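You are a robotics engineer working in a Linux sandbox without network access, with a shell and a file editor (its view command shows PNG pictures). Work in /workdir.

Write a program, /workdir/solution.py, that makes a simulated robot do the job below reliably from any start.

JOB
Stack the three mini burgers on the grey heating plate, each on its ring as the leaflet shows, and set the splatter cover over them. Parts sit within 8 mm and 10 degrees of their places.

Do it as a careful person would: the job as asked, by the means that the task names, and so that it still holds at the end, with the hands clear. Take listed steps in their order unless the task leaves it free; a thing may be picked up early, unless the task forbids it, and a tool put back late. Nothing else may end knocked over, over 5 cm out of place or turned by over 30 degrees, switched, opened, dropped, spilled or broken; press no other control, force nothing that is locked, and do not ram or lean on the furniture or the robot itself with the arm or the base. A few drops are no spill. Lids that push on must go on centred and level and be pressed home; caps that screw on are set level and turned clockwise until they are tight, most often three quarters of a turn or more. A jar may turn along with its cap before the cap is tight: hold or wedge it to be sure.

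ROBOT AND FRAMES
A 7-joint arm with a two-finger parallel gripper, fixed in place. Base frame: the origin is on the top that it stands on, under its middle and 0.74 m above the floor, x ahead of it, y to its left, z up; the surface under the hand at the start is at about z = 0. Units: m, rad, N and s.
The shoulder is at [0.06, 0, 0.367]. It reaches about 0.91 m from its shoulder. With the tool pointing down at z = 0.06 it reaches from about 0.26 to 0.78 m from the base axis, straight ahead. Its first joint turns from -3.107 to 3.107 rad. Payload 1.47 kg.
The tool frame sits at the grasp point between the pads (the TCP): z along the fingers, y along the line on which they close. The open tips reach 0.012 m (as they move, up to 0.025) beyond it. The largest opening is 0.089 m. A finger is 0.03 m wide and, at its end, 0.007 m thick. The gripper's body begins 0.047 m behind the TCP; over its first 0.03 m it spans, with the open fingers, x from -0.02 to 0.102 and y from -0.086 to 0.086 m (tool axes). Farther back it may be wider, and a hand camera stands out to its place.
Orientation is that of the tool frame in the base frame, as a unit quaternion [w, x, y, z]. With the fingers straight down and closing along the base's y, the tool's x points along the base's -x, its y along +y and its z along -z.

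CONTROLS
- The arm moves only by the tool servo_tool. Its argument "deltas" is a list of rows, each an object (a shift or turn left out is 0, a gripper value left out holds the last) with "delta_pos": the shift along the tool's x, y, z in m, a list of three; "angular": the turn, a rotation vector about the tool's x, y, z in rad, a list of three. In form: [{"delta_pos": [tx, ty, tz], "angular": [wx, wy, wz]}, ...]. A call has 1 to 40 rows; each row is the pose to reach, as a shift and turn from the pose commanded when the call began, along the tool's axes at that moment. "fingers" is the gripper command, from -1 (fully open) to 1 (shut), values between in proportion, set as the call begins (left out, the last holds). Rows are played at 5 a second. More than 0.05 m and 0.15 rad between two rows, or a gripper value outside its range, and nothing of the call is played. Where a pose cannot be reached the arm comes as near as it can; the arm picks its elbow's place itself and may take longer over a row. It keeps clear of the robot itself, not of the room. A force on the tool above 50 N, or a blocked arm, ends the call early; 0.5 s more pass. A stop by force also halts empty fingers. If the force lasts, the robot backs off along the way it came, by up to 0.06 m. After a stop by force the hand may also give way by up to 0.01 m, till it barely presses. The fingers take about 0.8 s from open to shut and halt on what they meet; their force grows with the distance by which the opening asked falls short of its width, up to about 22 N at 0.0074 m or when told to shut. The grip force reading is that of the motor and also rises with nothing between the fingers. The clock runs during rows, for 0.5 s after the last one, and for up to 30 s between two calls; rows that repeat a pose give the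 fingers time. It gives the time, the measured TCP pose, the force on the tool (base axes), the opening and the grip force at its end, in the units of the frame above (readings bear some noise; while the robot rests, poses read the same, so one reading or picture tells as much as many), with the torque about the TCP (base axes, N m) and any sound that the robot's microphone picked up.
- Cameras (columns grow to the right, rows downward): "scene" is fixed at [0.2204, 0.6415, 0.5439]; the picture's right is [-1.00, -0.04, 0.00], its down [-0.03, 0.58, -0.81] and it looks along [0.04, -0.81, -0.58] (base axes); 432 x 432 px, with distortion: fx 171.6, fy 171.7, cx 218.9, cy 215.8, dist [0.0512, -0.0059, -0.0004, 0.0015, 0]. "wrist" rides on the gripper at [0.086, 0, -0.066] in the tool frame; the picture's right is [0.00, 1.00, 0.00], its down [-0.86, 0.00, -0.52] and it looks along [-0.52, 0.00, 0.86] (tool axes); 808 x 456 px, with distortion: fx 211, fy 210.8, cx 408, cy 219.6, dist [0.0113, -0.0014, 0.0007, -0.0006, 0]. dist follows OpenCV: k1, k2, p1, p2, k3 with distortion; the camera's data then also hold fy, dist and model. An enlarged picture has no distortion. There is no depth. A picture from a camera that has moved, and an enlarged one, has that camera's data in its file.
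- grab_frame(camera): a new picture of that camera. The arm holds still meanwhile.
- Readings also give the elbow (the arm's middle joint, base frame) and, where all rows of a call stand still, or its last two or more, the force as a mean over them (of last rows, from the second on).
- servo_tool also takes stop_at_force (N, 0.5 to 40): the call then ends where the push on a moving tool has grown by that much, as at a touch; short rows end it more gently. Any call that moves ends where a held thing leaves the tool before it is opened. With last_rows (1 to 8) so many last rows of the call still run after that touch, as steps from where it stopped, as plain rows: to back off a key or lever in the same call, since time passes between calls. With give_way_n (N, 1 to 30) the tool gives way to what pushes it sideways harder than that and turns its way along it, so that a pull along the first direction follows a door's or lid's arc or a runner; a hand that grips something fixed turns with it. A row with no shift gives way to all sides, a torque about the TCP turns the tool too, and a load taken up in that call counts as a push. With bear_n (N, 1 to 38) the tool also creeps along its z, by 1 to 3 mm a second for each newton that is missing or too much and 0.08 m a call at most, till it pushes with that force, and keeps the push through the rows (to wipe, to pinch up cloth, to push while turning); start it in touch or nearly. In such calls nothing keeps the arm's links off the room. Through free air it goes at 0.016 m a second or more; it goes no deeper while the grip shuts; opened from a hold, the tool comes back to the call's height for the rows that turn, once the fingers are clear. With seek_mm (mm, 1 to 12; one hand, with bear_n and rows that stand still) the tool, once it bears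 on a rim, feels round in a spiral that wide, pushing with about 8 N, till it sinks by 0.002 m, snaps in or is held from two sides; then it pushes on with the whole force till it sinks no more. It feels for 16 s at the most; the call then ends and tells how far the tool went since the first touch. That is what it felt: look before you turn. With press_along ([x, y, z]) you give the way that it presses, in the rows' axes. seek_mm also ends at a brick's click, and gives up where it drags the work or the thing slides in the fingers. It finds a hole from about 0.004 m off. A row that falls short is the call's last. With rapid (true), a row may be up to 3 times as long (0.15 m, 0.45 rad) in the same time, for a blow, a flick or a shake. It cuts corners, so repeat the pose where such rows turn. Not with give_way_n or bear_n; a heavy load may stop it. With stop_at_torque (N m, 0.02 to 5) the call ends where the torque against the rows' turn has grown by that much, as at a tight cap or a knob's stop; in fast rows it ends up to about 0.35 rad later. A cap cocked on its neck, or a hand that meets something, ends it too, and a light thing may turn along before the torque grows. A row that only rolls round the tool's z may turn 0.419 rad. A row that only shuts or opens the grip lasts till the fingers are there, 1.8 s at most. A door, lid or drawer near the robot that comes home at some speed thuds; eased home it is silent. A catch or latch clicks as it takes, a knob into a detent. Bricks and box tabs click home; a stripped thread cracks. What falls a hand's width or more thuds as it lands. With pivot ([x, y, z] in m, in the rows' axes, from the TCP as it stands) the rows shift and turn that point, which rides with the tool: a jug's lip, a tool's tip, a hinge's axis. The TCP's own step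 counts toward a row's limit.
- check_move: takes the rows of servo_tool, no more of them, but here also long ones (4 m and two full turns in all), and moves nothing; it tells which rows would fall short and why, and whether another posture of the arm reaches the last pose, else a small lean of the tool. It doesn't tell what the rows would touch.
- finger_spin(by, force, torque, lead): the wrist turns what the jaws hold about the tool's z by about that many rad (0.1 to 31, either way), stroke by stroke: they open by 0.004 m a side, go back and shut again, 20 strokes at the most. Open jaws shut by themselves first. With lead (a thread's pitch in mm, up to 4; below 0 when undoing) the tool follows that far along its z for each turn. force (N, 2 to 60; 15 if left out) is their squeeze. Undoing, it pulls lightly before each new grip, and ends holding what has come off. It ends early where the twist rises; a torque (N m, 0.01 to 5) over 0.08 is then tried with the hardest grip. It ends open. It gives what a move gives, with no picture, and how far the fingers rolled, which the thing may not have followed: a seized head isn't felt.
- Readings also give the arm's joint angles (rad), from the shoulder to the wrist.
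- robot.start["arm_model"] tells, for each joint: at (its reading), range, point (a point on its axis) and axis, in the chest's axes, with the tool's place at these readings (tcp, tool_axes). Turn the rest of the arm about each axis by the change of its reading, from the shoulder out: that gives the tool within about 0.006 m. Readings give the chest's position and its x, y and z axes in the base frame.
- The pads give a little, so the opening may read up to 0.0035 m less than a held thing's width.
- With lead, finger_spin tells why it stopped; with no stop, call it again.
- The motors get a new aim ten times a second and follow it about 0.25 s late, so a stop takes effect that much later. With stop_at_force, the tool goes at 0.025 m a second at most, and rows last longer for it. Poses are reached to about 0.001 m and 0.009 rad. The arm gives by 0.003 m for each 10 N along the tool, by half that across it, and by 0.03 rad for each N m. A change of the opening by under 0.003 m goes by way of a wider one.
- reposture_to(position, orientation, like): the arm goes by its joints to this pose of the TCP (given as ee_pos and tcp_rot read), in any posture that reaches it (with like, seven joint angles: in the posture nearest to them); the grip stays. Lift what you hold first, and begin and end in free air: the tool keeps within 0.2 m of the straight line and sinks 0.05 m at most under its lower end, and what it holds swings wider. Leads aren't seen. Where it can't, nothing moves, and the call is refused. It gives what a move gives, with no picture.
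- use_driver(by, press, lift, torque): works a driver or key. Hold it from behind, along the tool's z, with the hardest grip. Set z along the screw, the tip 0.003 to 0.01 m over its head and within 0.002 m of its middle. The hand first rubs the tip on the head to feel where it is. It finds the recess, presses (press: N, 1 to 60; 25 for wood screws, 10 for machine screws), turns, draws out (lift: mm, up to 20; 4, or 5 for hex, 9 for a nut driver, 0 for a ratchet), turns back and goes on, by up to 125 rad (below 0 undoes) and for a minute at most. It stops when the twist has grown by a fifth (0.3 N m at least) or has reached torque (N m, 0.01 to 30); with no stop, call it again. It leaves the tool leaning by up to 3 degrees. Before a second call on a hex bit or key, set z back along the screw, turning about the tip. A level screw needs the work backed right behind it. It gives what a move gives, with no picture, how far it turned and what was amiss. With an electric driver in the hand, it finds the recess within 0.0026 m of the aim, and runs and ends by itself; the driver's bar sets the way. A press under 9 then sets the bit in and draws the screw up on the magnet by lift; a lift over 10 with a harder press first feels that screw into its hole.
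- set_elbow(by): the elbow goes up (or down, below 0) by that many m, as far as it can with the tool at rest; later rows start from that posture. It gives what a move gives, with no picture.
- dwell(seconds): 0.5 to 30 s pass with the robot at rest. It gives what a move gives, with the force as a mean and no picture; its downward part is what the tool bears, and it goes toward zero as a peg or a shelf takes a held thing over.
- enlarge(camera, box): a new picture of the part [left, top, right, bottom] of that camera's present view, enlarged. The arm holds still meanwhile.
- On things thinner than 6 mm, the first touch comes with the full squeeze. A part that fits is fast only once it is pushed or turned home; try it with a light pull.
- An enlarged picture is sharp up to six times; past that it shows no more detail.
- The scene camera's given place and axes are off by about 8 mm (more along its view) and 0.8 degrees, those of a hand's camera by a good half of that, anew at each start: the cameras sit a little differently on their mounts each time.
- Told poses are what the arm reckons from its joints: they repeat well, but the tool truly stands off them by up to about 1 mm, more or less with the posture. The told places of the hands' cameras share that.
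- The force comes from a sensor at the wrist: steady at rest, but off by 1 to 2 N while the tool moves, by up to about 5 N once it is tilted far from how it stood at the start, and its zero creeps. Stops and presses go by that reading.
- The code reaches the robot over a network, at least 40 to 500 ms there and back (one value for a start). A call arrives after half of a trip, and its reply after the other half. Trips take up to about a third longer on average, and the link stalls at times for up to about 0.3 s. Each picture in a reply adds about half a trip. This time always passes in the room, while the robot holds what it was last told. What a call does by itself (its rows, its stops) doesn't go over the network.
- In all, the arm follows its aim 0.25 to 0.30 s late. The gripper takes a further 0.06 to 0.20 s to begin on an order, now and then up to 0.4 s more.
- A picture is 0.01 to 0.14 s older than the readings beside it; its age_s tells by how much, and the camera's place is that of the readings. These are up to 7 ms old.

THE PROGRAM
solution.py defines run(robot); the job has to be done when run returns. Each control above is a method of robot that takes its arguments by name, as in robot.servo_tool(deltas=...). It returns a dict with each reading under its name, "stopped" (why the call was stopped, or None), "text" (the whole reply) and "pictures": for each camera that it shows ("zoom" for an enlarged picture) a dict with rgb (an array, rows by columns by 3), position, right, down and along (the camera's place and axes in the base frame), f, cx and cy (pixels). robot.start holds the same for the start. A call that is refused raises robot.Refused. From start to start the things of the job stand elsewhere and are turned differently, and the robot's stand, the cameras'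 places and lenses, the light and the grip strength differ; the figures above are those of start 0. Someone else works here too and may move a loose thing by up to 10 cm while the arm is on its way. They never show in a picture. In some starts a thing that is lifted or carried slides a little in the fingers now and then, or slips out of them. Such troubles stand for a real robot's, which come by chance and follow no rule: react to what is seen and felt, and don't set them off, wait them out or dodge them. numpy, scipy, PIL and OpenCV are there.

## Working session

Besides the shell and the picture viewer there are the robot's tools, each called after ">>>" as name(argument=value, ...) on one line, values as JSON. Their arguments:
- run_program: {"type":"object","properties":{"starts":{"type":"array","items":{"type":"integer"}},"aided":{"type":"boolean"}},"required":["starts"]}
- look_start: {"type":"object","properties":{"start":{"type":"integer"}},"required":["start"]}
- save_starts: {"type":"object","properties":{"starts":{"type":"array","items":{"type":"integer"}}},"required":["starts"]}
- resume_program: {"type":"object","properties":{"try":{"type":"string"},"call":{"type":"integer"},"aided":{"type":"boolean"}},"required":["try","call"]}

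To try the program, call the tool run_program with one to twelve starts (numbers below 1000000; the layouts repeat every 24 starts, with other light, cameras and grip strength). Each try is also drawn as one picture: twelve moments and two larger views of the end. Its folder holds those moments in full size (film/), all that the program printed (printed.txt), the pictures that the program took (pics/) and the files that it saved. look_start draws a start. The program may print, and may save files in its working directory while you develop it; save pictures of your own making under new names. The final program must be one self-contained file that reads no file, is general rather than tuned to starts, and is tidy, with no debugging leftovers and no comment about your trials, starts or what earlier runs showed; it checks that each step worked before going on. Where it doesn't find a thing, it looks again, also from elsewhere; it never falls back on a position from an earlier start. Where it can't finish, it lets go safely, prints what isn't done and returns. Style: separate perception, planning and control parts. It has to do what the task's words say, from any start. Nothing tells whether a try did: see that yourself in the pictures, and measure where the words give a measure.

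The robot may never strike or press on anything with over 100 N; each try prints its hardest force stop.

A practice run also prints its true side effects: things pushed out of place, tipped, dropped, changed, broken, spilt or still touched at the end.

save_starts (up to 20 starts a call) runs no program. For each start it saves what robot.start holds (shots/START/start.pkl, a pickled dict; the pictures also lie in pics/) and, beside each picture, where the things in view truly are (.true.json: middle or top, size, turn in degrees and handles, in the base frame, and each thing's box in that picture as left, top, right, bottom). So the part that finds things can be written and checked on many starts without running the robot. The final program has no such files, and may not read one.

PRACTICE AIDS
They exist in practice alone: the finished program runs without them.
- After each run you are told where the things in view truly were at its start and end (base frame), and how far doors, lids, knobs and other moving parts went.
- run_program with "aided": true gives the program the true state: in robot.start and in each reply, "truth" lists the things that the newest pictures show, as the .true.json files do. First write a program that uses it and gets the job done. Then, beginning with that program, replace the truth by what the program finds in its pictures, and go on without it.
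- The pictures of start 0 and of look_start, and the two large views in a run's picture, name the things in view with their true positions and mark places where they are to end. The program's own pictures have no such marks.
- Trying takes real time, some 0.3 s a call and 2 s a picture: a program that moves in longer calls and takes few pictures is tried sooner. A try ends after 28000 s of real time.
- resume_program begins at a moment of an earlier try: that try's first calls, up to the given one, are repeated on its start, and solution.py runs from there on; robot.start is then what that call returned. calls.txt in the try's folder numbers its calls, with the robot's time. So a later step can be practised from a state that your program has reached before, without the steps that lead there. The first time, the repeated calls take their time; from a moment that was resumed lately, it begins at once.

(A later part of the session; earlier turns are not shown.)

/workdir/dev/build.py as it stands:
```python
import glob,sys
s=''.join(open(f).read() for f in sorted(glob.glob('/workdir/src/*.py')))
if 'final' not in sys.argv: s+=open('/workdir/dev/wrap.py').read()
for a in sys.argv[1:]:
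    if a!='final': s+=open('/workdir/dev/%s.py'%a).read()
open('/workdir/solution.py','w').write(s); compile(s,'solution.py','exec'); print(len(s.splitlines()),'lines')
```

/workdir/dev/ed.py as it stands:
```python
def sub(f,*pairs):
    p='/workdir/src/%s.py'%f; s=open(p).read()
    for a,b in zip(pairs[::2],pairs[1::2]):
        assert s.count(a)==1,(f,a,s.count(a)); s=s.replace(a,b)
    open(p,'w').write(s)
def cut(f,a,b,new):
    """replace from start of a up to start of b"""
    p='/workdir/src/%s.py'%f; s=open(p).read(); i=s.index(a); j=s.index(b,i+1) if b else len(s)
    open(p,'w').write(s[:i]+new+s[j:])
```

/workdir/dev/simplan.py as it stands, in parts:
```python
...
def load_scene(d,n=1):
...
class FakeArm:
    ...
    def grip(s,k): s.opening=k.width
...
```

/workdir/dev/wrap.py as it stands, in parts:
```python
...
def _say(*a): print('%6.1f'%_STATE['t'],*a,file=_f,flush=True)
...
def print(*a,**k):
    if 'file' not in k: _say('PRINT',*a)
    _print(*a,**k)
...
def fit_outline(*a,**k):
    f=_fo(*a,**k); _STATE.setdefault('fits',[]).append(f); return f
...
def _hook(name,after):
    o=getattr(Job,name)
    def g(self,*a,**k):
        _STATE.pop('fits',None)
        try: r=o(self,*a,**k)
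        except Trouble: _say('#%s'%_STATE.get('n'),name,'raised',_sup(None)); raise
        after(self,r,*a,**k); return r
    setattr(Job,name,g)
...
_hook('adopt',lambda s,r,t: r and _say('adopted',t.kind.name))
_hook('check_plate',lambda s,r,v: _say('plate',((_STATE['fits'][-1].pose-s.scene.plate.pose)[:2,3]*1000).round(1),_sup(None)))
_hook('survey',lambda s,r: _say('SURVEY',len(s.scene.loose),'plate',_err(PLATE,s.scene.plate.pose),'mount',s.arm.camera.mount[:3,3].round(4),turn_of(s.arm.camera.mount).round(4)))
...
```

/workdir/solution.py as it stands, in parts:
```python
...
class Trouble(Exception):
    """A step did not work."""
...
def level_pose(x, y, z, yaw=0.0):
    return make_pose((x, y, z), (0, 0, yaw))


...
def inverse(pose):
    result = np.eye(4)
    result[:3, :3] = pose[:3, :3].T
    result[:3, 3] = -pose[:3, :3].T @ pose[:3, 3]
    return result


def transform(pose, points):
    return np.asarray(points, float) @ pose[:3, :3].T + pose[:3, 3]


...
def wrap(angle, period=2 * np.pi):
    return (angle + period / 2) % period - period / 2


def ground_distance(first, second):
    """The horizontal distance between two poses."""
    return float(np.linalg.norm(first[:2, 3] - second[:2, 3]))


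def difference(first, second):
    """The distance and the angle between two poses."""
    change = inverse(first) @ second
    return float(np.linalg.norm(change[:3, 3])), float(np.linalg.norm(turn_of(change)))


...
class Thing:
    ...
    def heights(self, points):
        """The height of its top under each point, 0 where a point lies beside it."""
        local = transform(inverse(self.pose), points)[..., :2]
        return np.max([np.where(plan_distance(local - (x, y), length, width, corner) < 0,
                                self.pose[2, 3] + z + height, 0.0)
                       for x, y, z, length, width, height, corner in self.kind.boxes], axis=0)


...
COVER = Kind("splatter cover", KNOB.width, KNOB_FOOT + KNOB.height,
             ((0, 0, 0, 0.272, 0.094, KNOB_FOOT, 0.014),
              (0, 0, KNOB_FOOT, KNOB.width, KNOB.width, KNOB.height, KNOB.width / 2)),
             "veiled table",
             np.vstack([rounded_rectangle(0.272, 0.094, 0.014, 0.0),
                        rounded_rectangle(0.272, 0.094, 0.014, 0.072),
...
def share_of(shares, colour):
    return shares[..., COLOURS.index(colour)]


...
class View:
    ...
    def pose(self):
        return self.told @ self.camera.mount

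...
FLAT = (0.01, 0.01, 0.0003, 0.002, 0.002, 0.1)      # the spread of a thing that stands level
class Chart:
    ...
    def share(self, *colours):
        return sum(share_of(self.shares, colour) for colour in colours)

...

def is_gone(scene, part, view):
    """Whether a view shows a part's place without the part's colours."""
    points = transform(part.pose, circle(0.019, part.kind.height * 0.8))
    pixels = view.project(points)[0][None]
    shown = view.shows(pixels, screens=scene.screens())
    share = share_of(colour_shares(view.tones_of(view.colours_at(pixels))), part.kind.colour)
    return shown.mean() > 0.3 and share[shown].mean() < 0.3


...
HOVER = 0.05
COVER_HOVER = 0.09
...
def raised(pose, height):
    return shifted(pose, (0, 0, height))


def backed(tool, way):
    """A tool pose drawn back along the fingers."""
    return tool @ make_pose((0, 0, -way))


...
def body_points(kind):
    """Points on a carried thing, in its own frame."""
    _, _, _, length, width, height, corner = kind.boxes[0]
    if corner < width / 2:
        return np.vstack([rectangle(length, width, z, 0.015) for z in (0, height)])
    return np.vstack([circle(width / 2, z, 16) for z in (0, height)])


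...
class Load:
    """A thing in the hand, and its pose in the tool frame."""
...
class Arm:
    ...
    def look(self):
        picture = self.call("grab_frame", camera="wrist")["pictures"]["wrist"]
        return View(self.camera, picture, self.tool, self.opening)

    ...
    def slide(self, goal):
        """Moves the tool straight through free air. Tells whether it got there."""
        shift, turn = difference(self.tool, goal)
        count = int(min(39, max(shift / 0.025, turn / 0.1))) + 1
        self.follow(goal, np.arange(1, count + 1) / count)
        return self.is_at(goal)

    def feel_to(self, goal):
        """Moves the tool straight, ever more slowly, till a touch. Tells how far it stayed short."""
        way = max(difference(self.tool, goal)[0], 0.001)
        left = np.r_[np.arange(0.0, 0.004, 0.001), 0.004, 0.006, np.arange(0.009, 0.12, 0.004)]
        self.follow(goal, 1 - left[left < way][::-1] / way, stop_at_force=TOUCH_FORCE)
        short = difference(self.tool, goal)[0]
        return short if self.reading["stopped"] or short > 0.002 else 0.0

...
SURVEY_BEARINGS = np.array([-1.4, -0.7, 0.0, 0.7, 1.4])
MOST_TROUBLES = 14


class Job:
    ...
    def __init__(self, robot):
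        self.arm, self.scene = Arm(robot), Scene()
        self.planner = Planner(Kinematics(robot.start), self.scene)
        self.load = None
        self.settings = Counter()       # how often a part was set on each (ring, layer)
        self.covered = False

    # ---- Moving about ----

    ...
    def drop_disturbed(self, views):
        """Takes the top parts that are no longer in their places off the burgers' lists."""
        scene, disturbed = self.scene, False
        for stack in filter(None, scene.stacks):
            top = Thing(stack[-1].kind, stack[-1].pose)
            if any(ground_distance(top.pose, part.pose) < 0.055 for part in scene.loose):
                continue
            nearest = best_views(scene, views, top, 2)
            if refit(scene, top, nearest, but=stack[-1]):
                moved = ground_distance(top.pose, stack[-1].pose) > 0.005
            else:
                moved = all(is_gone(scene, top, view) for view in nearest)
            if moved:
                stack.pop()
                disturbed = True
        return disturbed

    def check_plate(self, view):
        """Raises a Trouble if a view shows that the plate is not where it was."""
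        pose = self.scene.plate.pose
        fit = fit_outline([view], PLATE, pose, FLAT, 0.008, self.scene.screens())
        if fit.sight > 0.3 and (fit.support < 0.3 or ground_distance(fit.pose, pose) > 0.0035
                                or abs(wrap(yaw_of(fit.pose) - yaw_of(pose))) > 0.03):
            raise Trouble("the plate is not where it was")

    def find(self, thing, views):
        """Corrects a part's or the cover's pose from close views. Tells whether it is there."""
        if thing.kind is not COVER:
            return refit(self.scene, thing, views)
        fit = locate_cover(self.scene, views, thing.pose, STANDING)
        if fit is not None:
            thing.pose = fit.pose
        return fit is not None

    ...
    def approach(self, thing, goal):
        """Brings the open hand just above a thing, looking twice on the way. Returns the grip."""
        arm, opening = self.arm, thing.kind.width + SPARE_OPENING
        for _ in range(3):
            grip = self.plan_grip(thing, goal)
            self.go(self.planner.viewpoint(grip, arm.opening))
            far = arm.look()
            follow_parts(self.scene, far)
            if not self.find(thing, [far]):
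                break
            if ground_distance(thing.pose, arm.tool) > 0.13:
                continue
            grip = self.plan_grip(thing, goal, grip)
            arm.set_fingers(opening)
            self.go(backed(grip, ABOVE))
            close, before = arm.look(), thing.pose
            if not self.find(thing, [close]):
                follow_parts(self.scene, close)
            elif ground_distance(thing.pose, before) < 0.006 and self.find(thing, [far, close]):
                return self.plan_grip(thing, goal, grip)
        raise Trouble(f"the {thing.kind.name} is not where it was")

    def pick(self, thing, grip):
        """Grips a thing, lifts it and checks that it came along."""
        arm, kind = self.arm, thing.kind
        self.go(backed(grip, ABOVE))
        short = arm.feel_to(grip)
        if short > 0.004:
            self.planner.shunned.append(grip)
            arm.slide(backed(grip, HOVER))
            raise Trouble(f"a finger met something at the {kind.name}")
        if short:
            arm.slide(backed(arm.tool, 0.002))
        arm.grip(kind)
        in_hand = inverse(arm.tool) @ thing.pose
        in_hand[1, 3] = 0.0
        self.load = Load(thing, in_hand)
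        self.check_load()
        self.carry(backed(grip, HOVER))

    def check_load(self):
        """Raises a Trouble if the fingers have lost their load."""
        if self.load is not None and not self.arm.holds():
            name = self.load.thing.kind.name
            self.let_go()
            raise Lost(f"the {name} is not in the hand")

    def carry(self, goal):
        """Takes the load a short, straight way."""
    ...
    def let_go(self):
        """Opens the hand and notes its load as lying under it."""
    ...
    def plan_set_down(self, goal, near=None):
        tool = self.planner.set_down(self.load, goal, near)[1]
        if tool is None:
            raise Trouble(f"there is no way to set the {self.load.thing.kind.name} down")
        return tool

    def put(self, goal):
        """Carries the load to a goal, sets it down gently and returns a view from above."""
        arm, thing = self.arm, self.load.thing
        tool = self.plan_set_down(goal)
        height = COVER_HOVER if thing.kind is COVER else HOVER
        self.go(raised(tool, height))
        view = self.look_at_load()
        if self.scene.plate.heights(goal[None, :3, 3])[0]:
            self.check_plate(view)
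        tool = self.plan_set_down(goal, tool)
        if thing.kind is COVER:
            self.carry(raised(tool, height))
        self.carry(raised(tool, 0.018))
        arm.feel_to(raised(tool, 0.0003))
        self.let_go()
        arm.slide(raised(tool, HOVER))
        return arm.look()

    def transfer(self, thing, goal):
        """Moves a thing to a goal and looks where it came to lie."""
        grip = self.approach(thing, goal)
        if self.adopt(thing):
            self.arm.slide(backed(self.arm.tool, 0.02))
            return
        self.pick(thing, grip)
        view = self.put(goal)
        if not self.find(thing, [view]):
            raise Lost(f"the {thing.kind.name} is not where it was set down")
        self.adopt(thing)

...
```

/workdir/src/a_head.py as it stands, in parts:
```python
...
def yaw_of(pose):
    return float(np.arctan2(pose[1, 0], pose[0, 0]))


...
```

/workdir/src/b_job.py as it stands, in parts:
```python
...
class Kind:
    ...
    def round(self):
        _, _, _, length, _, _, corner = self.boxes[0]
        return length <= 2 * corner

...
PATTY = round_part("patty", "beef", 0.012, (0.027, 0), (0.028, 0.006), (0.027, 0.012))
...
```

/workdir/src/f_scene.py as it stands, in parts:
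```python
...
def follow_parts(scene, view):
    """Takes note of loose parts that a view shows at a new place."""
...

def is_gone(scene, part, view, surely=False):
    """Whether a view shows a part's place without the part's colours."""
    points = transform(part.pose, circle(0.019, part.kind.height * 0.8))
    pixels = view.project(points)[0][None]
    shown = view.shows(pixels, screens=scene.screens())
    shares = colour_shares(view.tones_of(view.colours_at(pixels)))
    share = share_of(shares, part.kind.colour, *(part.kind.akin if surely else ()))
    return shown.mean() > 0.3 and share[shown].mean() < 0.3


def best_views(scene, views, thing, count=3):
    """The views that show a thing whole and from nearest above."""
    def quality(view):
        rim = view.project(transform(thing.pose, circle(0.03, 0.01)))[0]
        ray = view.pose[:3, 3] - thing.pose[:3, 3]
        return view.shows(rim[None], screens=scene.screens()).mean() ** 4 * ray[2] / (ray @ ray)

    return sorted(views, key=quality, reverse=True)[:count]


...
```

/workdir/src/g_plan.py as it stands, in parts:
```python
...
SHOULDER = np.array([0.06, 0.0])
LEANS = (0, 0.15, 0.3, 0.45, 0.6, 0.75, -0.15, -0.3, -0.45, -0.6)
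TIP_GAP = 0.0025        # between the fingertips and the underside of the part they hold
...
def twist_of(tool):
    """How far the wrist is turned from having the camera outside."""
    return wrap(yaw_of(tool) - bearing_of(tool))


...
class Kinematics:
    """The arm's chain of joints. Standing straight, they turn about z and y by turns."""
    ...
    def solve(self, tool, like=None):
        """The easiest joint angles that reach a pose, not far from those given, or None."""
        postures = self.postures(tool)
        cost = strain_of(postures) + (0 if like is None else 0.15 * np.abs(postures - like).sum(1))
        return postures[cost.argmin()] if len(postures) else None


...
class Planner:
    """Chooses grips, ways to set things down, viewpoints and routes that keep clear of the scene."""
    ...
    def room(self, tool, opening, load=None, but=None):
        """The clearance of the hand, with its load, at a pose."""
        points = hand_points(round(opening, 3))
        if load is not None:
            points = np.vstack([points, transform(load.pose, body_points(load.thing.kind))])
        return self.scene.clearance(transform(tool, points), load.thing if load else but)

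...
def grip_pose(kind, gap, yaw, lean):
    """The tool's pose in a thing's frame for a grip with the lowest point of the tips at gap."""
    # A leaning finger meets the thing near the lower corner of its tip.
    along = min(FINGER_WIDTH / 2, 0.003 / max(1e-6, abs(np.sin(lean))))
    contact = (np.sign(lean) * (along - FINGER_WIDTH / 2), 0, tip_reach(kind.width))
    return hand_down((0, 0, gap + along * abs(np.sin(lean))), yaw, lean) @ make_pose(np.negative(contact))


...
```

```bash
cd /workdir && cat > /tmp/e1.py <<'EOF'
exec(open('/workdir/dev/ed.py').read())
sub('i_steps',
'''        self.covered = False

    # ---- Moving about''','''        self.doubted = None             # the last place that seemed to have moved
        self.covered = False

    # ---- Moving about''',
'''        scene, disturbed = self.scene, False
        for stack in filter(None, scene.stacks):
''','''        scene, disturbed = self.scene, False
        if scene.plate.heights(scene.cover.pose[None, :3, 3])[0]:
            return False
        for stack in filter(None, scene.stacks):
''',
'''            close, before = arm.look(), thing.pose
            if not self.find(thing, [close]):
                follow_parts(self.scene, close)
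''','''            close, before = arm.look(), thing.pose
            if not self.find(thing, [close]):
                self.planner.shunned.append(grip)
                follow_parts(self.scene, close)
''',
'''        self.load = Load(thing, in_hand)
        self.check_load()
        self.carry(backed(grip, HOVER))
''','''        self.load = Load(thing, in_hand)
        try:
            self.check_load()
            self.carry(backed(grip, HOVER))
        except Lost:
            self.planner.shunned.append(grip)
            raise
''',
'''        if self.scene.plate.heights(goal[None, :3, 3])[0]:
            self.check_plate(view)
        tool = self.plan_set_down(goal, tool)
        if thing.kind is COVER:
            self.carry(raised(tool, height))
        self.carry(raised(tool, 0.018))
        arm.feel_to(raised(tool, 0.0003))
        self.let_go()
        arm.slide(raised(tool, HOVER))
        return arm.look()
''','''        self.check_place(view, goal)
        tool = self.plan_set_down(goal, tool)
        if thing.kind is COVER:
            self.carry(raised(tool, height))
        self.lower(tool)
        self.let_go()
        arm.slide(raised(arm.tool, HOVER))
        return arm.look()

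    def lower(self, tool):
        """Lowers the load till it rests. A cover that meets the plate's rim is tried a little aside."""
        cover = self.load.thing.kind is COVER
        place = tool @ self.load.pose
        for x, y, yaw in SEATING_TRIES if cover else SEATING_TRIES[:1]:
            aim = place @ level_pose(x, y, 0, yaw) @ inverse(self.load.pose)
            self.carry(raised(aim, 0.018))
            short = self.arm.feel_to(raised(aim, 0.0003))
            if short < 0.004 or short < 0.012 and not cover:
                return
            self.carry(raised(aim, 0.018))
        self.planner.shunned.append(tool)
        self.carry(raised(tool, COVER_HOVER if cover else HOVER))
        raise Trouble(f"the {self.load.thing.kind.name} met something on its way down")
''',
'''MOST_TROUBLES = 14
''','''SEATING_TRIES = ((0, 0, 0), (0, 0.0025, 0), (0, -0.0025, 0), (0.0025, 0, 0), (-0.0025, 0, 0),
                 (0, 0, 0.018), (0, 0, -0.018))
MOST_TROUBLES = 14
''')
cut('i_steps','    def check_plate(self, view):','    def find(self, thing, views):','''    def check_place(self, view, goal):
        """Raises a Trouble if a view shows that the plate or the burger under a goal has moved.

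        A place that a survey has confirmed since it was doubted is not doubted again.
        """
        confirmed = self.doubted is not None and difference(self.doubted, goal)[0] < 0.002
        if not confirmed and has_moved(self.scene, goal, view, self.load):
            self.doubted = goal
            raise Trouble("the plate or a burger is not where it was")

''')
s=open('/workdir/src/f_scene.py').read()
s=s.replace('''def best_views(scene, views, thing, count=3):''','''def has_moved(scene, goal, view, load):
    """Whether a view past a load shows that the burger or the plate under a goal has moved."""
    if not scene.plate.heights(goal[None, :3, 3])[0]:
        return False
    below, limit, screens = scene.plate, 0.012, scene.screens()
    if load.thing.kind is not COVER:
        screens.append(transform(view.tool @ load.pose, body_points(load.thing.kind)))
        for stack in filter(None, scene.stacks):
            if ground_distance(stack[-1].pose, goal) < 0.02:
                below, limit = stack[-1], 0.004
    fit = fit_outline([view], below.kind, below.pose, FLAT, 0.008, screens)
    shift, turn = difference(fit.pose, below.pose)
    return fit.sight > 0.3 and (fit.support < 0.3 or shift > limit or turn > 10 * limit + 0.05)


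def best_views(scene, views, thing, count=3):''')
s=s.replace('''def is_gone(scene, part, view, surely=False):''','''def is_gone(scene, part, view):''')
s=s.replace('''    share = share_of(shares, part.kind.colour, *(part.kind.akin if surely else ()))
    return shown.mean() > 0.3 and share[shown].mean() < 0.3''','''    return shown.mean() > 0.3 and share_of(shares, part.kind.colour)[shown].mean() < 0.3''')
open('/workdir/src/f_scene.py','w').write(s)
w=open('/workdir/dev/wrap.py').read()
i=w.index("_hook('check_plate'"); j=w.index('\n',i)
w=w[:i]+'''_hm=has_moved
def has_moved(scene,goal,view,load):
    _STATE.pop('fits',None); r=_hm(scene,goal,view,load); F=_STATE.pop('fits',[])
    if F:
        b=min([scene.plate]+[s[-1] for s in scene.stacks if s],key=lambda t:difference(t.pose,F[-1].pose)[0])
        _say('place',r,b.kind.name,((F[-1].pose-b.pose)[:2,3]*1000).round(1),'turn %.3f sup %.2f sight %.2f'%(difference(F[-1].pose,b.pose)[1],F[-1].support,F[-1].sight))
    return r'''+w[j:]
open('/workdir/dev/wrap.py','w').write(w)
EOF
python /tmp/e1.py && python dev/build.py && python -c "import ast;ast.parse(open('/workdir/solution.py').read())"
```

```text
1923 lines
```

```bash
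cd /workdir && cat > /tmp/e2.py <<'EOF'
exec(open('/workdir/dev/ed.py').read())
cut('i_steps','    def lower(self, tool):','    def transfer(self, thing, goal):','''    def lower(self, tool):
        """Lowers the load till it rests. A cover that meets the plate's rim is tried a little aside."""
        cover = self.load.thing.kind is COVER
        place = tool @ self.load.pose
        tries = [(offset, 0.004) for offset in SEATING_OFFSETS if cover] + [((0, 0, 0, 0), 0.012)]
        for offset, allowed in tries:
            aim = place @ level_pose(*offset) @ inverse(self.load.pose)
            self.carry(raised(aim, 0.018))
            if self.arm.feel_to(raised(aim, 0.0003)) < allowed:
                return
            self.carry(raised(aim, 0.018))
        self.planner.shunned.append(tool)
        self.carry(raised(tool, COVER_HOVER if cover else HOVER))
        raise Trouble(f"the {self.load.thing.kind.name} met something on its way down")

''')
cut('i_steps','SEATING_TRIES =','MOST_TROUBLES =','''SEATING_OFFSETS = ((0, 0, 0, 0), (0, 0.0025, 0, 0), (0, -0.0025, 0, 0), (0.0025, 0, 0, 0),
                   (-0.0025, 0, 0, 0), (0, 0, 0, 0.018), (0, 0, 0, -0.018))
''')
EOF
python /tmp/e2.py && python dev/build.py && python -c "import ast;ast.parse(open('/workdir/solution.py').read())"; ps aux | grep python | head
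```

```text
1923 lines
agent     4621  0.0  0.0   4320  2640 ?        S    21:16   0:00 grep python
```

>>> run_program(starts=[0,1,7,17], aided=true)

```text
start 0: the program ran to its end; ended at 481 s after 318 calls; force stops 0; side effects: none; picture: runs/018_start0/film.png
truly, at the start (base frame, m): heating plate middle [0.273, -0.2, 0.007], turned -90.0 degrees; mini bun base middle [0.201, 0.058, 0.018], turned -53.0 degrees; mini patty middle [0.234, -0.513, 0.016], turned -97.0 degrees; cheddar square middle [0.414, -0.608, 0.02], turned -90.0 degrees; tomato slice middle [0.435, -0.699, 0.005], turned -73.0 degrees; mini bun top middle [0.406, 0.161, 0.017], turned 80.0 degrees; mini bun base middle [0.524, 0.268, 0.008], turned 62.0 degrees; mini patty middle [0.558, -0.449, 0.006], turned 68.0 degrees; cheddar square middle [0.414, -0.52, 0.02], turned -90.0 degrees; mini patty middle [0.276, -0.401, 0.016], turned -161.0 degrees; mini bun top middle [0.433, 0.026, 0.012], turned 93.0 degrees; mini bun base middle [0.185, 0.306, 0.015], turned 153.0 degrees; chicken fillet middle [0.178, -0.3, 0.008], turned -145.0 degrees; onion ring middle [0.32, -0.683, 0.006], turned -179.0 degrees; cheddar square middle [0.414, -0.432, 0.02], turned -90.0 degrees; mini bun top middle [0.292, 0.02, 0.02], turned 167.0 degrees
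truly, at the end (base frame, m): heating plate middle [0.273, -0.2, 0.007], turned -90.0 degrees; mini bun base middle [0.273, -0.116, 0.014], turned -113.0 degrees; mini patty middle [0.274, -0.113, 0.028], turned -66.0 degrees; cheddar square middle [0.274, -0.286, 0.051], turned -92.0 degrees; tomato slice middle [0.276, -0.114, 0.042], turned -133.0 degrees; mini bun top middle [0.274, -0.285, 0.065], turned 18.0 degrees; mini bun base middle [0.273, -0.286, 0.014], turned -26.0 degrees; mini patty middle [0.273, -0.2, 0.044], turned 83.0 degrees; cheddar square middle [0.275, -0.114, 0.036], turned -1.0 degrees; mini patty middle [0.273, -0.199, 0.028], turned -176.0 degrees; mini bun top middle [0.274, -0.199, 0.062], turned 47.0 degrees; mini bun base middle [0.275, -0.2, 0.014], turned 123.0 degrees; chicken fillet middle [0.273, -0.286, 0.029], turned 169.0 degrees; cheddar square middle [0.275, -0.199, 0.036], turned 1.0 degrees; mini bun top middle [0.275, -0.114, 0.059], turned 100.0 degrees; splatter cover middle [0.274, -0.2, 0.057], turned -90.0 degrees
Done: the three burgers are stacked and covered.

start 1: the program ran to its end; ended at 1035 s after 534 calls; force stops 0; side effects: none; picture: runs/018_start1/film.png
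truly, at the start (base frame, m): heating plate middle [0.273, -0.2, 0.007], turned -90.0 degrees; mini bun base middle [0.311, 0.203, 0.018], turned 98.0 degrees; mini patty middle [0.59, -0.572, 0.006], turned -68.0 degrees; cheddar square middle [0.414, -0.608, 0.02], turned -90.0 degrees; tomato slice middle [0.301, -0.557, 0.015], turned -101.0 degrees; mini bun top middle [0.344, -0.001, 0.022], turned 135.0 degrees; mini bun base middle [0.475, 0.008, 0.008], turned -3.0 degrees; mini patty middle [0.245, -0.474, 0.016], turned -170.0 degrees; cheddar square middle [0.414, -0.52, 0.02], turned -90.0 degrees; mini patty middle [0.344, -0.738, 0.006], turned -101.0 degrees; mini bun top middle [0.44, 0.097, 0.012], turned -157.0 degrees; mini bun base middle [0.327, 0.336, 0.008], turned 24.0 degrees; chicken fillet middle [0.282, -0.197, 0.014], turned 6.0 degrees; onion ring middle [0.217, -0.391, 0.016], turned 173.0 degrees; cheddar square middle [0.414, -0.432, 0.02], turned -90.0 degrees; mini bun top middle [0.417, 0.197, 0.019], turned 22.0 degrees
truly, at the end (base frame, m): heating plate middle [0.273, -0.2, 0.007], turned -90.0 degrees; mini bun base middle [0.273, -0.201, 0.014], turned 9.0 degrees; mini patty middle [0.59, -0.572, 0.006], turned -68.0 degrees; cheddar square middle [0.273, -0.287, 0.051], turned -88.0 degrees; tomato slice middle [0.273, -0.114, 0.042], turned -102.0 degrees; mini bun top middle [0.344, -0.001, 0.022], turned 135.0 degrees; mini bun base middle [0.273, -0.114, 0.014], turned -19.0 degrees; mini patty middle [0.273, -0.2, 0.028], turned -140.0 degrees; cheddar square middle [0.273, -0.114, 0.036], turned 3.0 degrees; mini patty middle [0.273, -0.114, 0.028], turned -117.0 degrees; mini bun top middle [0.44, 0.097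, 0.012], turned -157.0 degrees; mini bun base middle [0.274, -0.287, 0.014], turned -66.0 degrees; chicken fillet middle [0.274, -0.288, 0.029], turned -26.0 degrees; onion ring middle [0.273, -0.286, 0.043], turned -171.0 degrees; cheddar square middle [0.274, -0.201, 0.036], turned 1.0 degrees; mini bun top middle [0.417, 0.197, 0.019], turned 22.0 degrees
Trouble: no part for the next step can be found or gripped.
Trouble: no part for the next step can be found or gripped.
Trouble: no part for the next step can be found or gripped.
Trouble: no part for the next step can be found or gripped.
Trouble: no part for the next step can be found or gripped.
Trouble: no part for the next step can be found or gripped.
Trouble: no part for the next step can be found or gripped.
Trouble: no part for the next step can be found or gripped.
Trouble: no part for the next step can be found or gripped.
Trouble: no part for the next step can be found or gripped.
Trouble: no part for the next step can be found or gripped.
Trouble: no part for the next step can be found or gripped.
Trouble: no part for the next step can be found or gripped.
Trouble: no part for the next step can be found or gripped.
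Not done: burger 1 lacks bun top
Not done: burger 2 lacks patty, bun top
Not done: burger 3 lacks bun top
Not done: the cover is not in its place.

start 7: the program ran to its end; ended at 470 s after 316 calls; force stops 0; side effects: none; picture: runs/018_start7/film.png
truly, at the start (base frame, m): heating plate middle [0.328, 0.113, 0.007], turned 146.0 degrees; mini bun base middle [0.306, 0.254, 0.008], turned 30.0 degrees; mini patty middle [0.681, -0.298, 0.006], turned -67.0 degrees; cheddar square middle [0.687, -0.102, 0.02], turned -45.0 degrees; tomato slice middle [0.752, 0.017, 0.005], turned -56.0 degrees; mini bun top middle [0.297, 0.417, 0.012], turned 134.0 degrees; mini bun base middle [0.028, 0.313, 0.018], turned -44.0 degrees; mini patty middle [0.569, -0.276, 0.016], turned -48.0 degrees; cheddar square middle [0.625, -0.039, 0.02], turned -45.0 degrees; mini patty middle [0.276, -0.009, 0.006], turned 8.0 degrees; mini bun top middle [0.29, 0.151, 0.018], turned 135.0 degrees; mini bun base middle [-0.042, 0.465, 0.008], turned 36.0 degrees; chicken fillet middle [0.391, -0.07, 0.015], turned 148.0 degrees; onion ring middle [0.601, -0.191, 0.016], turned 38.0 degrees; cheddar square middle [0.563, 0.023, 0.02], turned -45.0 degrees; mini bun top middle [0.19, 0.464, 0.012], turned -139.0 degrees
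truly, at the end (base frame, m): heating plate middle [0.328, 0.113, 0.007], turned 146.0 degrees; mini bun base middle [0.258, 0.162, 0.014], turned 10.0 degrees; mini patty middle [0.327, 0.113, 0.044], turned -25.0 degrees; cheddar square middle [0.258, 0.162, 0.051], turned 54.0 degrees; mini bun top middle [0.257, 0.162, 0.065], turned 55.0 degrees; mini bun base middle [0.329, 0.113, 0.014], turned -108.0 degrees; mini patty middle [0.4, 0.065, 0.028], turned -7.0 degrees; cheddar square middle [0.328, 0.113, 0.036], turned 55.0 degrees; mini patty middle [0.328, 0.113, 0.028], turned 34.0 degrees; mini bun top middle [0.399, 0.065, 0.059], turned 100.0 degrees; mini bun base middle [0.399, 0.065, 0.014], turned -44.0 degrees; chicken fillet middle [0.259, 0.162, 0.029], turned -148.0 degrees; cheddar square middle [0.399, 0.065, 0.036], turned -34.0 degrees; mini bun top middle [0.328, 0.114, 0.062], turned 156.0 degrees; splatter cover middle [0.328, 0.113, 0.057], turned 145.0 degrees; leaflet middle [0.577, 0.366, 0.133], turned -45.0 degrees
Done: the three burgers are stacked and covered.

start 17: the program ran to its end; ended at 594 s after 372 calls; force stops 0; side effects: none; picture: runs/018_start17/film.png
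truly, at the start (base frame, m): heating plate middle [0.294, -0.207, 0.007], turned -84.0 degrees; mini bun base middle [0.163, -0.018, 0.017], turned -100.0 degrees; mini patty middle [0.117, -0.501, 0.006], turned -105.0 degrees; cheddar square middle [0.414, -0.608, 0.02], turned -90.0 degrees; tomato slice middle [0.322, -0.437, 0.015], turned -91.0 degrees; mini bun top middle [0.422, 0.192, 0.012], turned 143.0 degrees; mini bun base middle [0.259, 0.014, 0.018], turned 73.0 degrees; mini patty middle [0.081, -0.25, 0.006], turned -179.0 degrees; cheddar square middle [0.414, -0.52, 0.02], turned -90.0 degrees; mini patty middle [0.165, -0.275, 0.006], turned 12.0 degrees; mini bun top middle [0.246, 0.093, 0.022], turned -99.0 degrees; mini bun base middle [0.297, 0.304, 0.008], turned -65.0 degrees; chicken fillet middle [0.217, -0.517, 0.018], turned 90.0 degrees; onion ring middle [0.142, -0.606, 0.006], turned 167.0 degrees; cheddar square middle [0.414, -0.432, 0.02], turned -90.0 degrees; mini bun top middle [0.474, 0.027, 0.012], turned 177.0 degrees
truly, at the end (base frame, m): heating plate middle [0.294, -0.207, 0.007], turned -84.0 degrees; mini bun base middle [0.297, -0.208, 0.014], turned -140.0 degrees; mini patty middle [0.294, -0.207, 0.044], turned -53.0 degrees; cheddar square middle [0.304, -0.294, 0.051], turned -84.0 degrees; tomato slice middle [0.286, -0.122, 0.042], turned -60.0 degrees; mini bun top middle [0.304, -0.293, 0.065], turned 58.0 degrees; mini bun base middle [0.285, -0.122, 0.014], turned 78.0 degrees; mini patty middle [0.285, -0.121, 0.028], turned -112.0 degrees; cheddar square middle [0.286, -0.122, 0.036], turned 6.0 degrees; mini patty middle [0.295, -0.206, 0.028], turned 48.0 degrees; mini bun top middle [0.287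, -0.123, 0.059], turned -169.0 degrees; mini bun base middle [0.303, -0.292, 0.014], turned -163.0 degrees; chicken fillet middle [0.304, -0.293, 0.029], turned 113.0 degrees; cheddar square middle [0.295, -0.206, 0.036], turned 8.0 degrees; mini bun top middle [0.295, -0.207, 0.062], turned 108.0 degrees; splatter cover middle [0.292, -0.206, 0.057], turned 96.0 degrees
Trouble: the tomato slice is not in the hand.
Trouble: the splatter cover is not where it was.
Done: the three burgers are stacked and covered.
```

```bash
cd /workdir && grep -E "SURVEY|PRINT|REFUSED|STOP|short|cpu" runs/018_start1/dev.txt | cut -c1-220 | head -12; echo; grep -E "SURVEY|PRINT|REFUSED|STOP|short|cpu|False  *at|raised" runs/018_start17/dev.txt | cut -c1-220 | head -30; echo; cat dev/diag.py; cat dev/simplan.py
```

```text
  37.3 SURVEY 15 plate at [ 0.2735 -0.2003  0.0065] tilt 0 ERR [ 0.5 -0.3 -0.5] true tilt 0 yawerr -0.0 mount [-0.0008 -0.0023 -0.0062] [-0.0053  0.0085 -0.0063]
 242.9 REFUSED reposture_to it found no way there; nothing moved
 252.8 REFUSED reposture_to it found no way there; nothing moved
 410.4 PRINT Trouble: no part for the next step can be found or gripped.
 451.7 SURVEY 4 plate at [ 0.2734 -0.2     0.0065] tilt 0 ERR [ 0.4 -0.  -0.5] true tilt 0 yawerr -0.1 mount [-0.0008 -0.0023 -0.0062] [-0.0053  0.0085 -0.0063]
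 451.7 PRINT Trouble: no part for the next step can be found or gripped.
 499.9 SURVEY 4 plate at [ 0.2733 -0.2002  0.0065] tilt 0 ERR [ 0.3 -0.2 -0.5] true tilt 0 yawerr -0.1 mount [-0.0008 -0.0023 -0.0062] [-0.0053  0.0085 -0.0063]
 499.9 PRINT Trouble: no part for the next step can be found or gripped.
 548.8 SURVEY 4 plate at [ 0.2733 -0.2002  0.0065] tilt 0 ERR [ 0.3 -0.2 -0.5] true tilt 0 yawerr -0.0 mount [-0.0008 -0.0023 -0.0062] [-0.0053  0.0085 -0.0063]
 548.8 PRINT Trouble: no part for the next step can be found or gripped.
 596.5 SURVEY 4 plate at [ 0.2734 -0.2001  0.0065] tilt 0 ERR [ 0.4 -0.1 -0.5] true tilt 0 yawerr -0.1 mount [-0.0008 -0.0023 -0.0062] [-0.0053  0.0085 -0.0063]
 596.5 PRINT Trouble: no part for the next step can be found or gripped.

  36.1 SURVEY 15 plate at [ 0.2946 -0.2065  0.0065] tilt 0 ERR [ 0.6  0.5 -0.5] true tilt 0 yawerr 0.2 mount [ 0.0005  0.0023 -0.0066] [ 0.0041  0.0002 -0.0024]
 100.8 REFUSED reposture_to it found no way there; nothing moved
 111.7 REFUSED reposture_to it found no way there; nothing moved
 121.3 REFUSED reposture_to it found no way there; nothing moved
 336.3 #207 STOP servo_tool stopped in row 2: the held thing left the tool; the commanded pose is now the measured one None [0.2, 0.2, 0.5]
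 337.6 PRINT Trouble: the tomato slice is not in the hand.
 416.9 REFUSED reposture_to it found no way there; nothing moved
 420.3 REFUSED reposture_to it found no way there; nothing moved
 493.6 #318 find splatter cover 1 False at [ 0.4586 -0.195   0.051 ] tilt 0 sups [0.0]
 493.6 #318 approach raised sups []
 493.6 PRINT Trouble: the splatter cover is not where it was.
 525.0 SURVEY 0 plate at [ 0.2944 -0.2064  0.0065] tilt 0 ERR [ 0.4  0.6 -0.5] true tilt 0 yawerr 0.2 mount [ 0.0005  0.0023 -0.0066] [ 0.0041  0.0002 -0.0024]
 561.4 REFUSED reposture_to it found no way there; nothing moved
 570.6 REFUSED reposture_to it found no way there; nothing moved
 586.6 #368 STOP servo_tool stopped in row 9: the force on the tool changed by as much as was asked; the commanded pose now lies on the row's line, as far along as the tool got None [0.7, 0.6, -0.4]
 586.6 short 0.0019
 593.8 PRINT Done: the three burgers are stacked and covered.
 593.8 cpu 72.230850171

import sys
sys.argv=['x']+sys.argv[1:]
exec(open('/workdir/dev/simplan.py').read())
for a in sys.argv[1:]:
    j=simulate('/workdir/runs/'+a,True); sc=j.scene
    print('plate',sc.plate.pose[:2,3].round(3),round(yaw_of(sc.plate.pose),2),'cover',sc.cover.pose[:2,3].round(3),round(yaw_of(sc.cover.pose),2),'leaflet',sc.leaflet.pose[:2,3].round(3),round(yaw_of(sc.leaflet.pose),2))
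    print('stacks',[len(s) for s in sc.stacks]); print('arm',j.arm.tool[:3,3].round(3),j.arm.joints.round(2),''.join(j.arm.log))
    for p in sc.loose: print('  ',p.kind.name,p.pose[:3,3].round(3),'tilt %.0f'%np.degrees(tilt_of(p.pose)), 'grip' if j.planner.grip(p) is not None else 'NO GRIP')
    pickle.dump(([(t.kind.name,t.pose) for t in sc.things()],j.arm.tool,j.arm.joints),open('/tmp/diag_%s.pkl'%a,'wb'))
"""offline run of the job's planning with perfect perception. usage: simplan.py run-globs"""
exec(open('/workdir/dev/load.py').read())
KN={k.name:k for k in NAMES.values()}; KN['stand']=STAND
def load_scene(d,n=1):
    sc=Scene()
    for name,pose in pickle.load(open(d+'/scene%d.pkl'%n,'rb')):
        if name=='table': sc.table=pose; continue
        t=Thing(KN[name],pose)
        if t.kind in PARTS: sc.loose.append(t)
        elif t.kind is PLATE: sc.plate=t
        elif t.kind is COVER: sc.cover=t
        elif t.kind is LEAFLET: sc.leaflet=t
        elif t.kind is not STAND: sc.boards.append(t)
    return sc
class FakeArm:
    def __init__(s,K): s.K=K; s.tool=hand_out(0,.44,.39,.45); s.joints=K.solve(s.tool); s.opening=.089; s.reading={'stopped':None}; s.log=[]
    def slide(s,g):
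        q=s.K.solve(g,s.joints); s.tool=g
        if q is not None and not is_like(q,s.joints): s.log.append('X!')
        if q is None: s.log.append('X')
        else: s.joints=q; s.log.append('s')
        return True
    def feel_to(s,g): s.slide(g); return 0.0
    def swing(s,t,q): s.tool,s.joints=t,q; s.log.append('W'); return True
    def set_fingers(s,o,settle=0): s.opening=o+.002*settle
    def grip(s,k): s.opening=k.width
    def holds(s): return True
    def look(s): return None
follow_parts=lambda *a: None; locate_held=lambda v,k,p: p
class Sim(Job):
    def find(s,t,v): return True
    def check_plate(s,v): pass
    def drop_disturbed(s,v): return False
    def survey(s): raise SystemExit
    def approach(s,t,g):
        r=Job.approach(s,t,g); s.info='%-14s %s tilt %2.0f grip tw %5.2f ln %5.2f'%(t.kind.name,t.pose[:2,3].round(2),np.degrees(tilt_of(t.pose)),twist_of(r),np.arcsin((inverse(t.pose)@r)[2,0])); return r
    def let_go(s):
        s.info+=' | put tw %5.2f q %s'%(twist_of(s.arm.tool),s.arm.joints.round(1)); Job.let_go(s)
def simulate(d,verbose):
    class R: start=pickle.load(open('/workdir/shots/0/start.pkl','rb'))
    j=Sim(R); j.scene=j.planner.scene=load_scene(d); j.arm=FakeArm(j.planner.kinematics); t00=time.time(); n=0; mx=0
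    while not j.covered and n<30:
        t0=time.time(); j.arm.log=[]; n+=1; j.info=''
        try: j.step()
        except Trouble as e: print(os.path.basename(d),'move',n,'TROUBLE',e,j.info); return j
        if verbose: print(n,j.info,''.join(j.arm.log),'%.1fs'%(time.time()-t0))
        elif 'X' in j.arm.log: print('   unreachable',n,j.info,''.join(j.arm.log))
    print(os.path.basename(d),'moves',n,'covered',j.covered,'cpu %.0f'%(time.time()-t00)); return j
if sys.argv[0].endswith('simplan.py'):
    for a in sys.argv[1:]:
        for d in sorted(glob.glob('/workdir/runs/%s*'%a)):
            if os.path.exists(d+'/scene1.pkl'): simulate(d,'-v' in sys.argv)
```

```bash
cd /workdir && for s in 0 7 17 1; do echo == $s; grep -E " place " runs/018_start$s/dev.txt | cut -c1-110; done
```

```text
== 0
  68.6 place False heating plate [0.7 1.1] turn 0.009 sup 0.83 sight 0.51
 102.0 place False heating plate [-0.5 -0.2] turn 0.001 sup 0.97 sight 0.61
 130.2 place False heating plate [-0.1  0.8] turn 0.001 sup 0.87 sight 0.59
 151.6 place False bun base [0.1 0.2] turn 0.000 sup 1.00 sight 0.58
 172.3 place False bun base [0.5 0.6] turn 0.000 sup 0.97 sight 0.58
 194.9 place False bun base [-1.2 -1.6] turn 0.000 sup 1.00 sight 0.69
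 222.1 place False patty [0.5 0.9] turn 0.000 sup 0.95 sight 0.62
 246.2 place False chicken fillet [0.2 0.4] turn 0.000 sup 0.51 sight 0.55
 272.7 place False patty [-0.4  0.4] turn 0.000 sup 0.90 sight 0.78
 296.5 place False onion ring [1.  0.1] turn 0.000 sup 1.00 sight 0.61
 320.1 place False cheddar square [0.4 0.7] turn 0.010 sup 1.00 sight 0.62
 359.8 place False cheddar square [0. 0.] turn 0.000 sup 0.00 sight 0.02
 398.8 place False tomato slice [1.1 1.1] turn 0.000 sup 0.79 sight 0.75
 421.8 place False patty [-0.2  0. ] turn 0.000 sup 0.83 sight 0.64
 447.9 place False cheddar square [0.1 0.2] turn 0.005 sup 1.00 sight 0.61
 471.5 place False heating plate [-1.3  0.7] turn 0.001 sup 0.88 sight 1.00
== 7
  79.9 place False heating plate [ 0.5 -1.2] turn 0.011 sup 0.95 sight 0.54
 102.4 place False heating plate [-0.7 -0.9] turn 0.006 sup 0.95 sight 0.72
 134.0 place False heating plate [-0.8 -1.7] turn 0.004 sup 0.90 sight 0.68
 157.4 place False bun base [-1.   0.1] turn 0.000 sup 0.98 sight 0.83
 185.7 place False bun base [-0.4  0.1] turn 0.000 sup 1.00 sight 0.67
 210.7 place False bun base [-1.3  0.2] turn 0.000 sup 1.00 sight 0.64
 234.5 place False patty [-0.  -0.2] turn 0.000 sup 0.98 sight 0.70
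 259.6 place False patty [-0.   0.7] turn 0.000 sup 0.96 sight 0.72
 289.6 place False chicken fillet [-0.4 -0.2] turn 0.000 sup 0.89 sight 0.72
 313.3 place False cheddar square [-0.6 -0.3] turn 0.007 sup 1.00 sight 0.69
 337.7 place False onion ring [0.1 0. ] turn 0.000 sup 1.00 sight 0.75
 364.0 place False cheddar square [-0.2  0.6] turn 0.015 sup 1.00 sight 0.69
 386.1 place False tomato slice [-1.6 -0.1] turn 0.000 sup 0.88 sight 0.66
 411.3 place False cheddar square [-0.3 -0.8] turn 0.007 sup 0.98 sight 0.66
 435.9 place False patty [-2.8  0.2] turn 0.000 sup 0.74 sight 0.67
 460.2 place False heating plate [-0.9 -0.7] turn 0.002 sup 0.82 sight 1.00
== 17
  67.9 place False heating plate [-0.2 -0.4] turn 0.006 sup 0.87 sight 0.56
 130.1 place False heating plate [-0.6  1.2] turn 0.010 sup 0.84 sight 0.59
 163.5 place False heating plate [-0.2  1.1] turn 0.001 sup 0.86 sight 0.56
 186.1 place False bun base [-0.4 -0.2] turn 0.000 sup 1.00 sight 0.61
 211.6 place False bun base [-0.6  0.5] turn 0.000 sup 1.00 sight 0.59
 234.3 place False bun base [0.1 0.8] turn 0.000 sup 1.00 sight 0.59
 260.6 place False patty [0.1 1.1] turn 0.000 sup 0.95 sight 0.66
 285.2 place False chicken fillet [-0.2  0.7] turn 0.000 sup 0.88 sight 0.64
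 312.3 place False patty [-0.1  0.5] turn 0.000 sup 1.00 sight 0.66
 353.4 place False cheddar square [0.3 0.6] turn 0.004 sup 1.00 sight 0.70
 379.5 place False onion ring [0.1 0.3] turn 0.000 sup 0.97 sight 0.62
 401.9 place False cheddar square [0.  0.6] turn 0.005 sup 1.00 sight 0.64
 432.9 place False tomato slice [-0.5  0.7] turn 0.000 sup 0.98 sight 0.72
 457.5 place False patty [-0.3  0.6] turn 0.000 sup 0.78 sight 0.62
 482.4 place False cheddar square [0.3 0.9] turn 0.005 sup 1.00 sight 0.61
 581.3 place False heating plate [-0.2  0.3] turn 0.003 sup 0.76 sight 0.71
== 1
  93.2 place False heating plate [-2.5  0.4] turn 0.002 sup 0.69 sight 0.74
 120.8 place False heating plate [-0.   0.3] turn 0.002 sup 0.93 sight 0.66
 151.9 place False heating plate [0.  0.5] turn 0.002 sup 0.86 sight 0.63
 173.5 place False bun base [0.  0.6] turn 0.000 sup 1.00 sight 0.64
 202.3 place False bun base [-0.1  0.9] turn 0.000 sup 1.00 sight 0.62
 261.8 place False bun base [ 0.3 -0.7] turn 0.000 sup 1.00 sight 0.25
 289.9 place False chicken fillet [0.3 0.3] turn 0.000 sup 0.93 sight 0.72
 317.0 place False patty [-0.3  0.8] turn 0.000 sup 0.96 sight 0.70
 345.6 place False patty [0.8 1. ] turn 0.000 sup 0.98 sight 0.86
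 372.7 place False onion ring [-0.4  0.1] turn 0.000 sup 1.00 sight 0.72
 403.7 place False cheddar square [0.8 0.7] turn 0.019 sup 0.98 sight 0.83
```

```bash
cd /workdir && sed -i 's/def check_plate(s,v): pass/def check_place(s,v,g): pass/' dev/simplan.py && cat > /tmp/t1.py <<'EOF'
exec(open('/workdir/dev/simplan.py').read())
R=type('R',(),{'start':pickle.load(open('/workdir/shots/0/start.pkl','rb'))})
sc=load_scene('/workdir/runs/018_start1',1)
K=Kinematics(R.start); P=Planner(K,sc)
print('leaflet',sc.leaflet.pose[:2,3],yaw_of(sc.leaflet.pose))
for n in range(1,5):
    s2=load_scene('/workdir/runs/018_start1',n); print(n,'leaflet',s2.leaflet.pose[:2,3],yaw_of(s2.leaflet.pose),[ (p.kind.name,p.pose[:3,3].round(3)) for p in s2.loose if p.kind is PATTY])
p=[p for p in sc.loose if p.kind is PATTY and p.pose[0,3]>.5][0]
print(p.pose[:3,3],np.linalg.norm(p.pose[:2,3]-SHOULDER))
print(P.grip(p))
for yaw in np.radians(np.arange(0,360,15)):
    row=[]
    for lean in sorted(LEANS):
        t=p.pose@grip_pose(PATTY,TIP_GAP,yaw,lean)
        q=K.solve(t); q2=K.solve(backed(t,HOVER))
        row.append('%s%s%5.1f'%('-' if q is None else 'q','-' if q2 is None else 'h',1000*min(P.room(t,o,but=p) for o in (.056,.072))))
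    print('%5.2f'%twist_of(t),' '.join(row))
print(sorted(LEANS))
for b in sc.boards: print(b.kind.name,b.pose[:2,3],yaw_of(b.pose))
EOF
python /tmp/t1.py
```

```text
leaflet [ 0.532 -0.276] -1.5184364492350666
1 leaflet [ 0.532 -0.276] -1.5184364492350666 [('patty', array([ 0.246, -0.474,  0.01 ])), ('patty', array([ 0.344, -0.737,  0.   ])), ('patty', array([ 0.59 , -0.572, -0.   ]))]
2 leaflet [ 0.532 -0.276] -1.5184364492350666 [('patty', array([ 0.59 , -0.572, -0.   ])), ('patty', array([ 0.273, -0.114,  0.022])), ('patty', array([ 0.274, -0.2  ,  0.022]))]
3 leaflet [ 0.532 -0.276] -1.5184364492350666 [('patty', array([ 0.59 , -0.572, -0.   ])), ('patty', array([ 0.273, -0.114,  0.022])), ('patty', array([ 0.274, -0.2  ,  0.022]))]
4 leaflet [ 0.532 -0.276] -1.5184364492350666 [('patty', array([ 0.59 , -0.572, -0.   ])), ('patty', array([ 0.273, -0.114,  0.022])), ('patty', array([ 0.274, -0.2  ,  0.022]))]
[ 0.5899 -0.5722 -0.0002] 0.7798706159774208
None
 0.83 ---10.2 ---10.4 ---10.6 ---11.0 ---11.1 -- -9.8 -- -8.4 -h -6.9 qh -1.9 qh -0.5
 1.09 ---15.9 ---16.7 ---15.1 ---12.1 ---11.1 -- -3.8 --  2.3 --  2.3 --  2.3 -h  2.3
 1.36 ---15.9 ---16.4 ---14.5 -- -7.6 -- -2.1 --  2.3 --  2.3 --  2.3 --  2.3 --  2.3
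 1.62 ---16.1 ---15.7 ---16.6 ---16.6 ---16.5 ---12.4 -- -0.7 --  2.3 --  2.3 --  2.3
 1.88 ---16.1 ---15.2 ---16.6 ---16.6 ---16.9 ---15.4 -- -9.6 --  2.3 --  2.3 --  2.3
 2.14 -h-16.0 ---15.2 ---16.6 ---16.6 ---16.9 ---15.4 -- -8.9 --  2.3 --  2.3 --  2.3
 2.40 qh-16.0 qh-15.7 -h-16.6 ---16.6 ---16.9 ---15.3 -- -9.8 --  2.3 --  2.3 --  2.3
 2.66 qh-16.0 qh-15.1 -h-14.4 ---16.3 ---16.9 -- -6.3 -- -7.1 --  1.8 --  2.3 --  2.3
 2.92 qh-16.0 qh-11.7 qh -9.7 -- -3.2 -- -1.7 -- -1.5 --  2.3 --  2.3 --  2.3 --  2.3
-3.10 qh-15.3 qh-14.1 qh-10.7 -- -4.9 --  2.3 --  2.3 --  2.3 --  2.3 --  2.3 --  2.3
-2.84 qh-15.9 qh-16.7 qh-15.1 ---12.1 -- -6.6 --  0.7 --  2.3 --  2.3 --  2.3 --  2.3
-2.58 qh-13.3 qh-13.4 -h-13.3 ---12.1 ---11.1 -- -7.6 -- -5.8 -- -2.5 --  1.2 --  2.3
-2.32 qh -1.9 -h -6.9 -- -8.4 -- -9.8 ---11.1 ---11.0 ---10.6 ---10.4 ---10.2 -- -9.9
-2.06 --  2.3 --  2.3 --  2.3 -- -3.8 ---11.1 ---12.1 ---15.1 ---16.7 ---15.9 ---14.5
-1.80 --  2.3 --  2.3 --  2.3 --  2.3 --  2.3 -- -7.6 ---14.5 ---16.4 ---15.9 ---16.1
-1.54 --  2.3 --  2.3 --  2.3 --  2.3 --  2.3 --  2.3 ---11.2 ---15.7 ---16.0 ---16.1
-1.28 --  2.3 --  2.3 --  2.3 --  2.3 --  2.3 -- -6.9 -- -8.7 ---14.6 ---14.4 ---16.1
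-1.02 --  2.3 --  2.3 --  2.3 --  2.3 --  2.3 -- -6.8 ---13.7 ---14.6 -h-14.4 -h-16.1
-0.75 --  2.3 --  2.3 --  2.3 --  2.3 --  2.3 -- -6.3 -h-12.9 qh-15.7 qh-14.4 qh-16.1
-0.49 --  2.3 --  2.3 --  2.3 --  2.3 --  2.3 -- -3.3 -h-13.7 qh-13.4 qh-14.4 qh-16.1
-0.23 --  2.3 --  2.3 --  2.3 --  2.3 --  2.3 --  2.3 qh -6.8 qh -6.7 qh -8.9 qh-12.8
 0.04 --  2.3 --  2.3 --  2.3 --  2.3 --  2.3 -- -4.9 qh-10.7 qh-14.1 qh-15.3 qh-15.1
 0.30 --  2.3 --  2.3 --  2.3 --  0.7 -- -6.6 ---12.1 qh-15.1 qh-16.7 qh-15.9 qh-15.5
 0.57 --  1.2 -- -2.5 -- -5.8 -- -7.6 ---11.1 ---12.1 -h-13.3 qh-13.4 qh-13.3 qh-14.9
[-0.6, -0.45, -0.3, -0.15, 0, 0.15, 0.3, 0.45, 0.6, 0.75]
bun board [0.3089 0.1216] 1.565368156401308
filling board [ 0.3273 -0.5213] -1.5713934245570933
```

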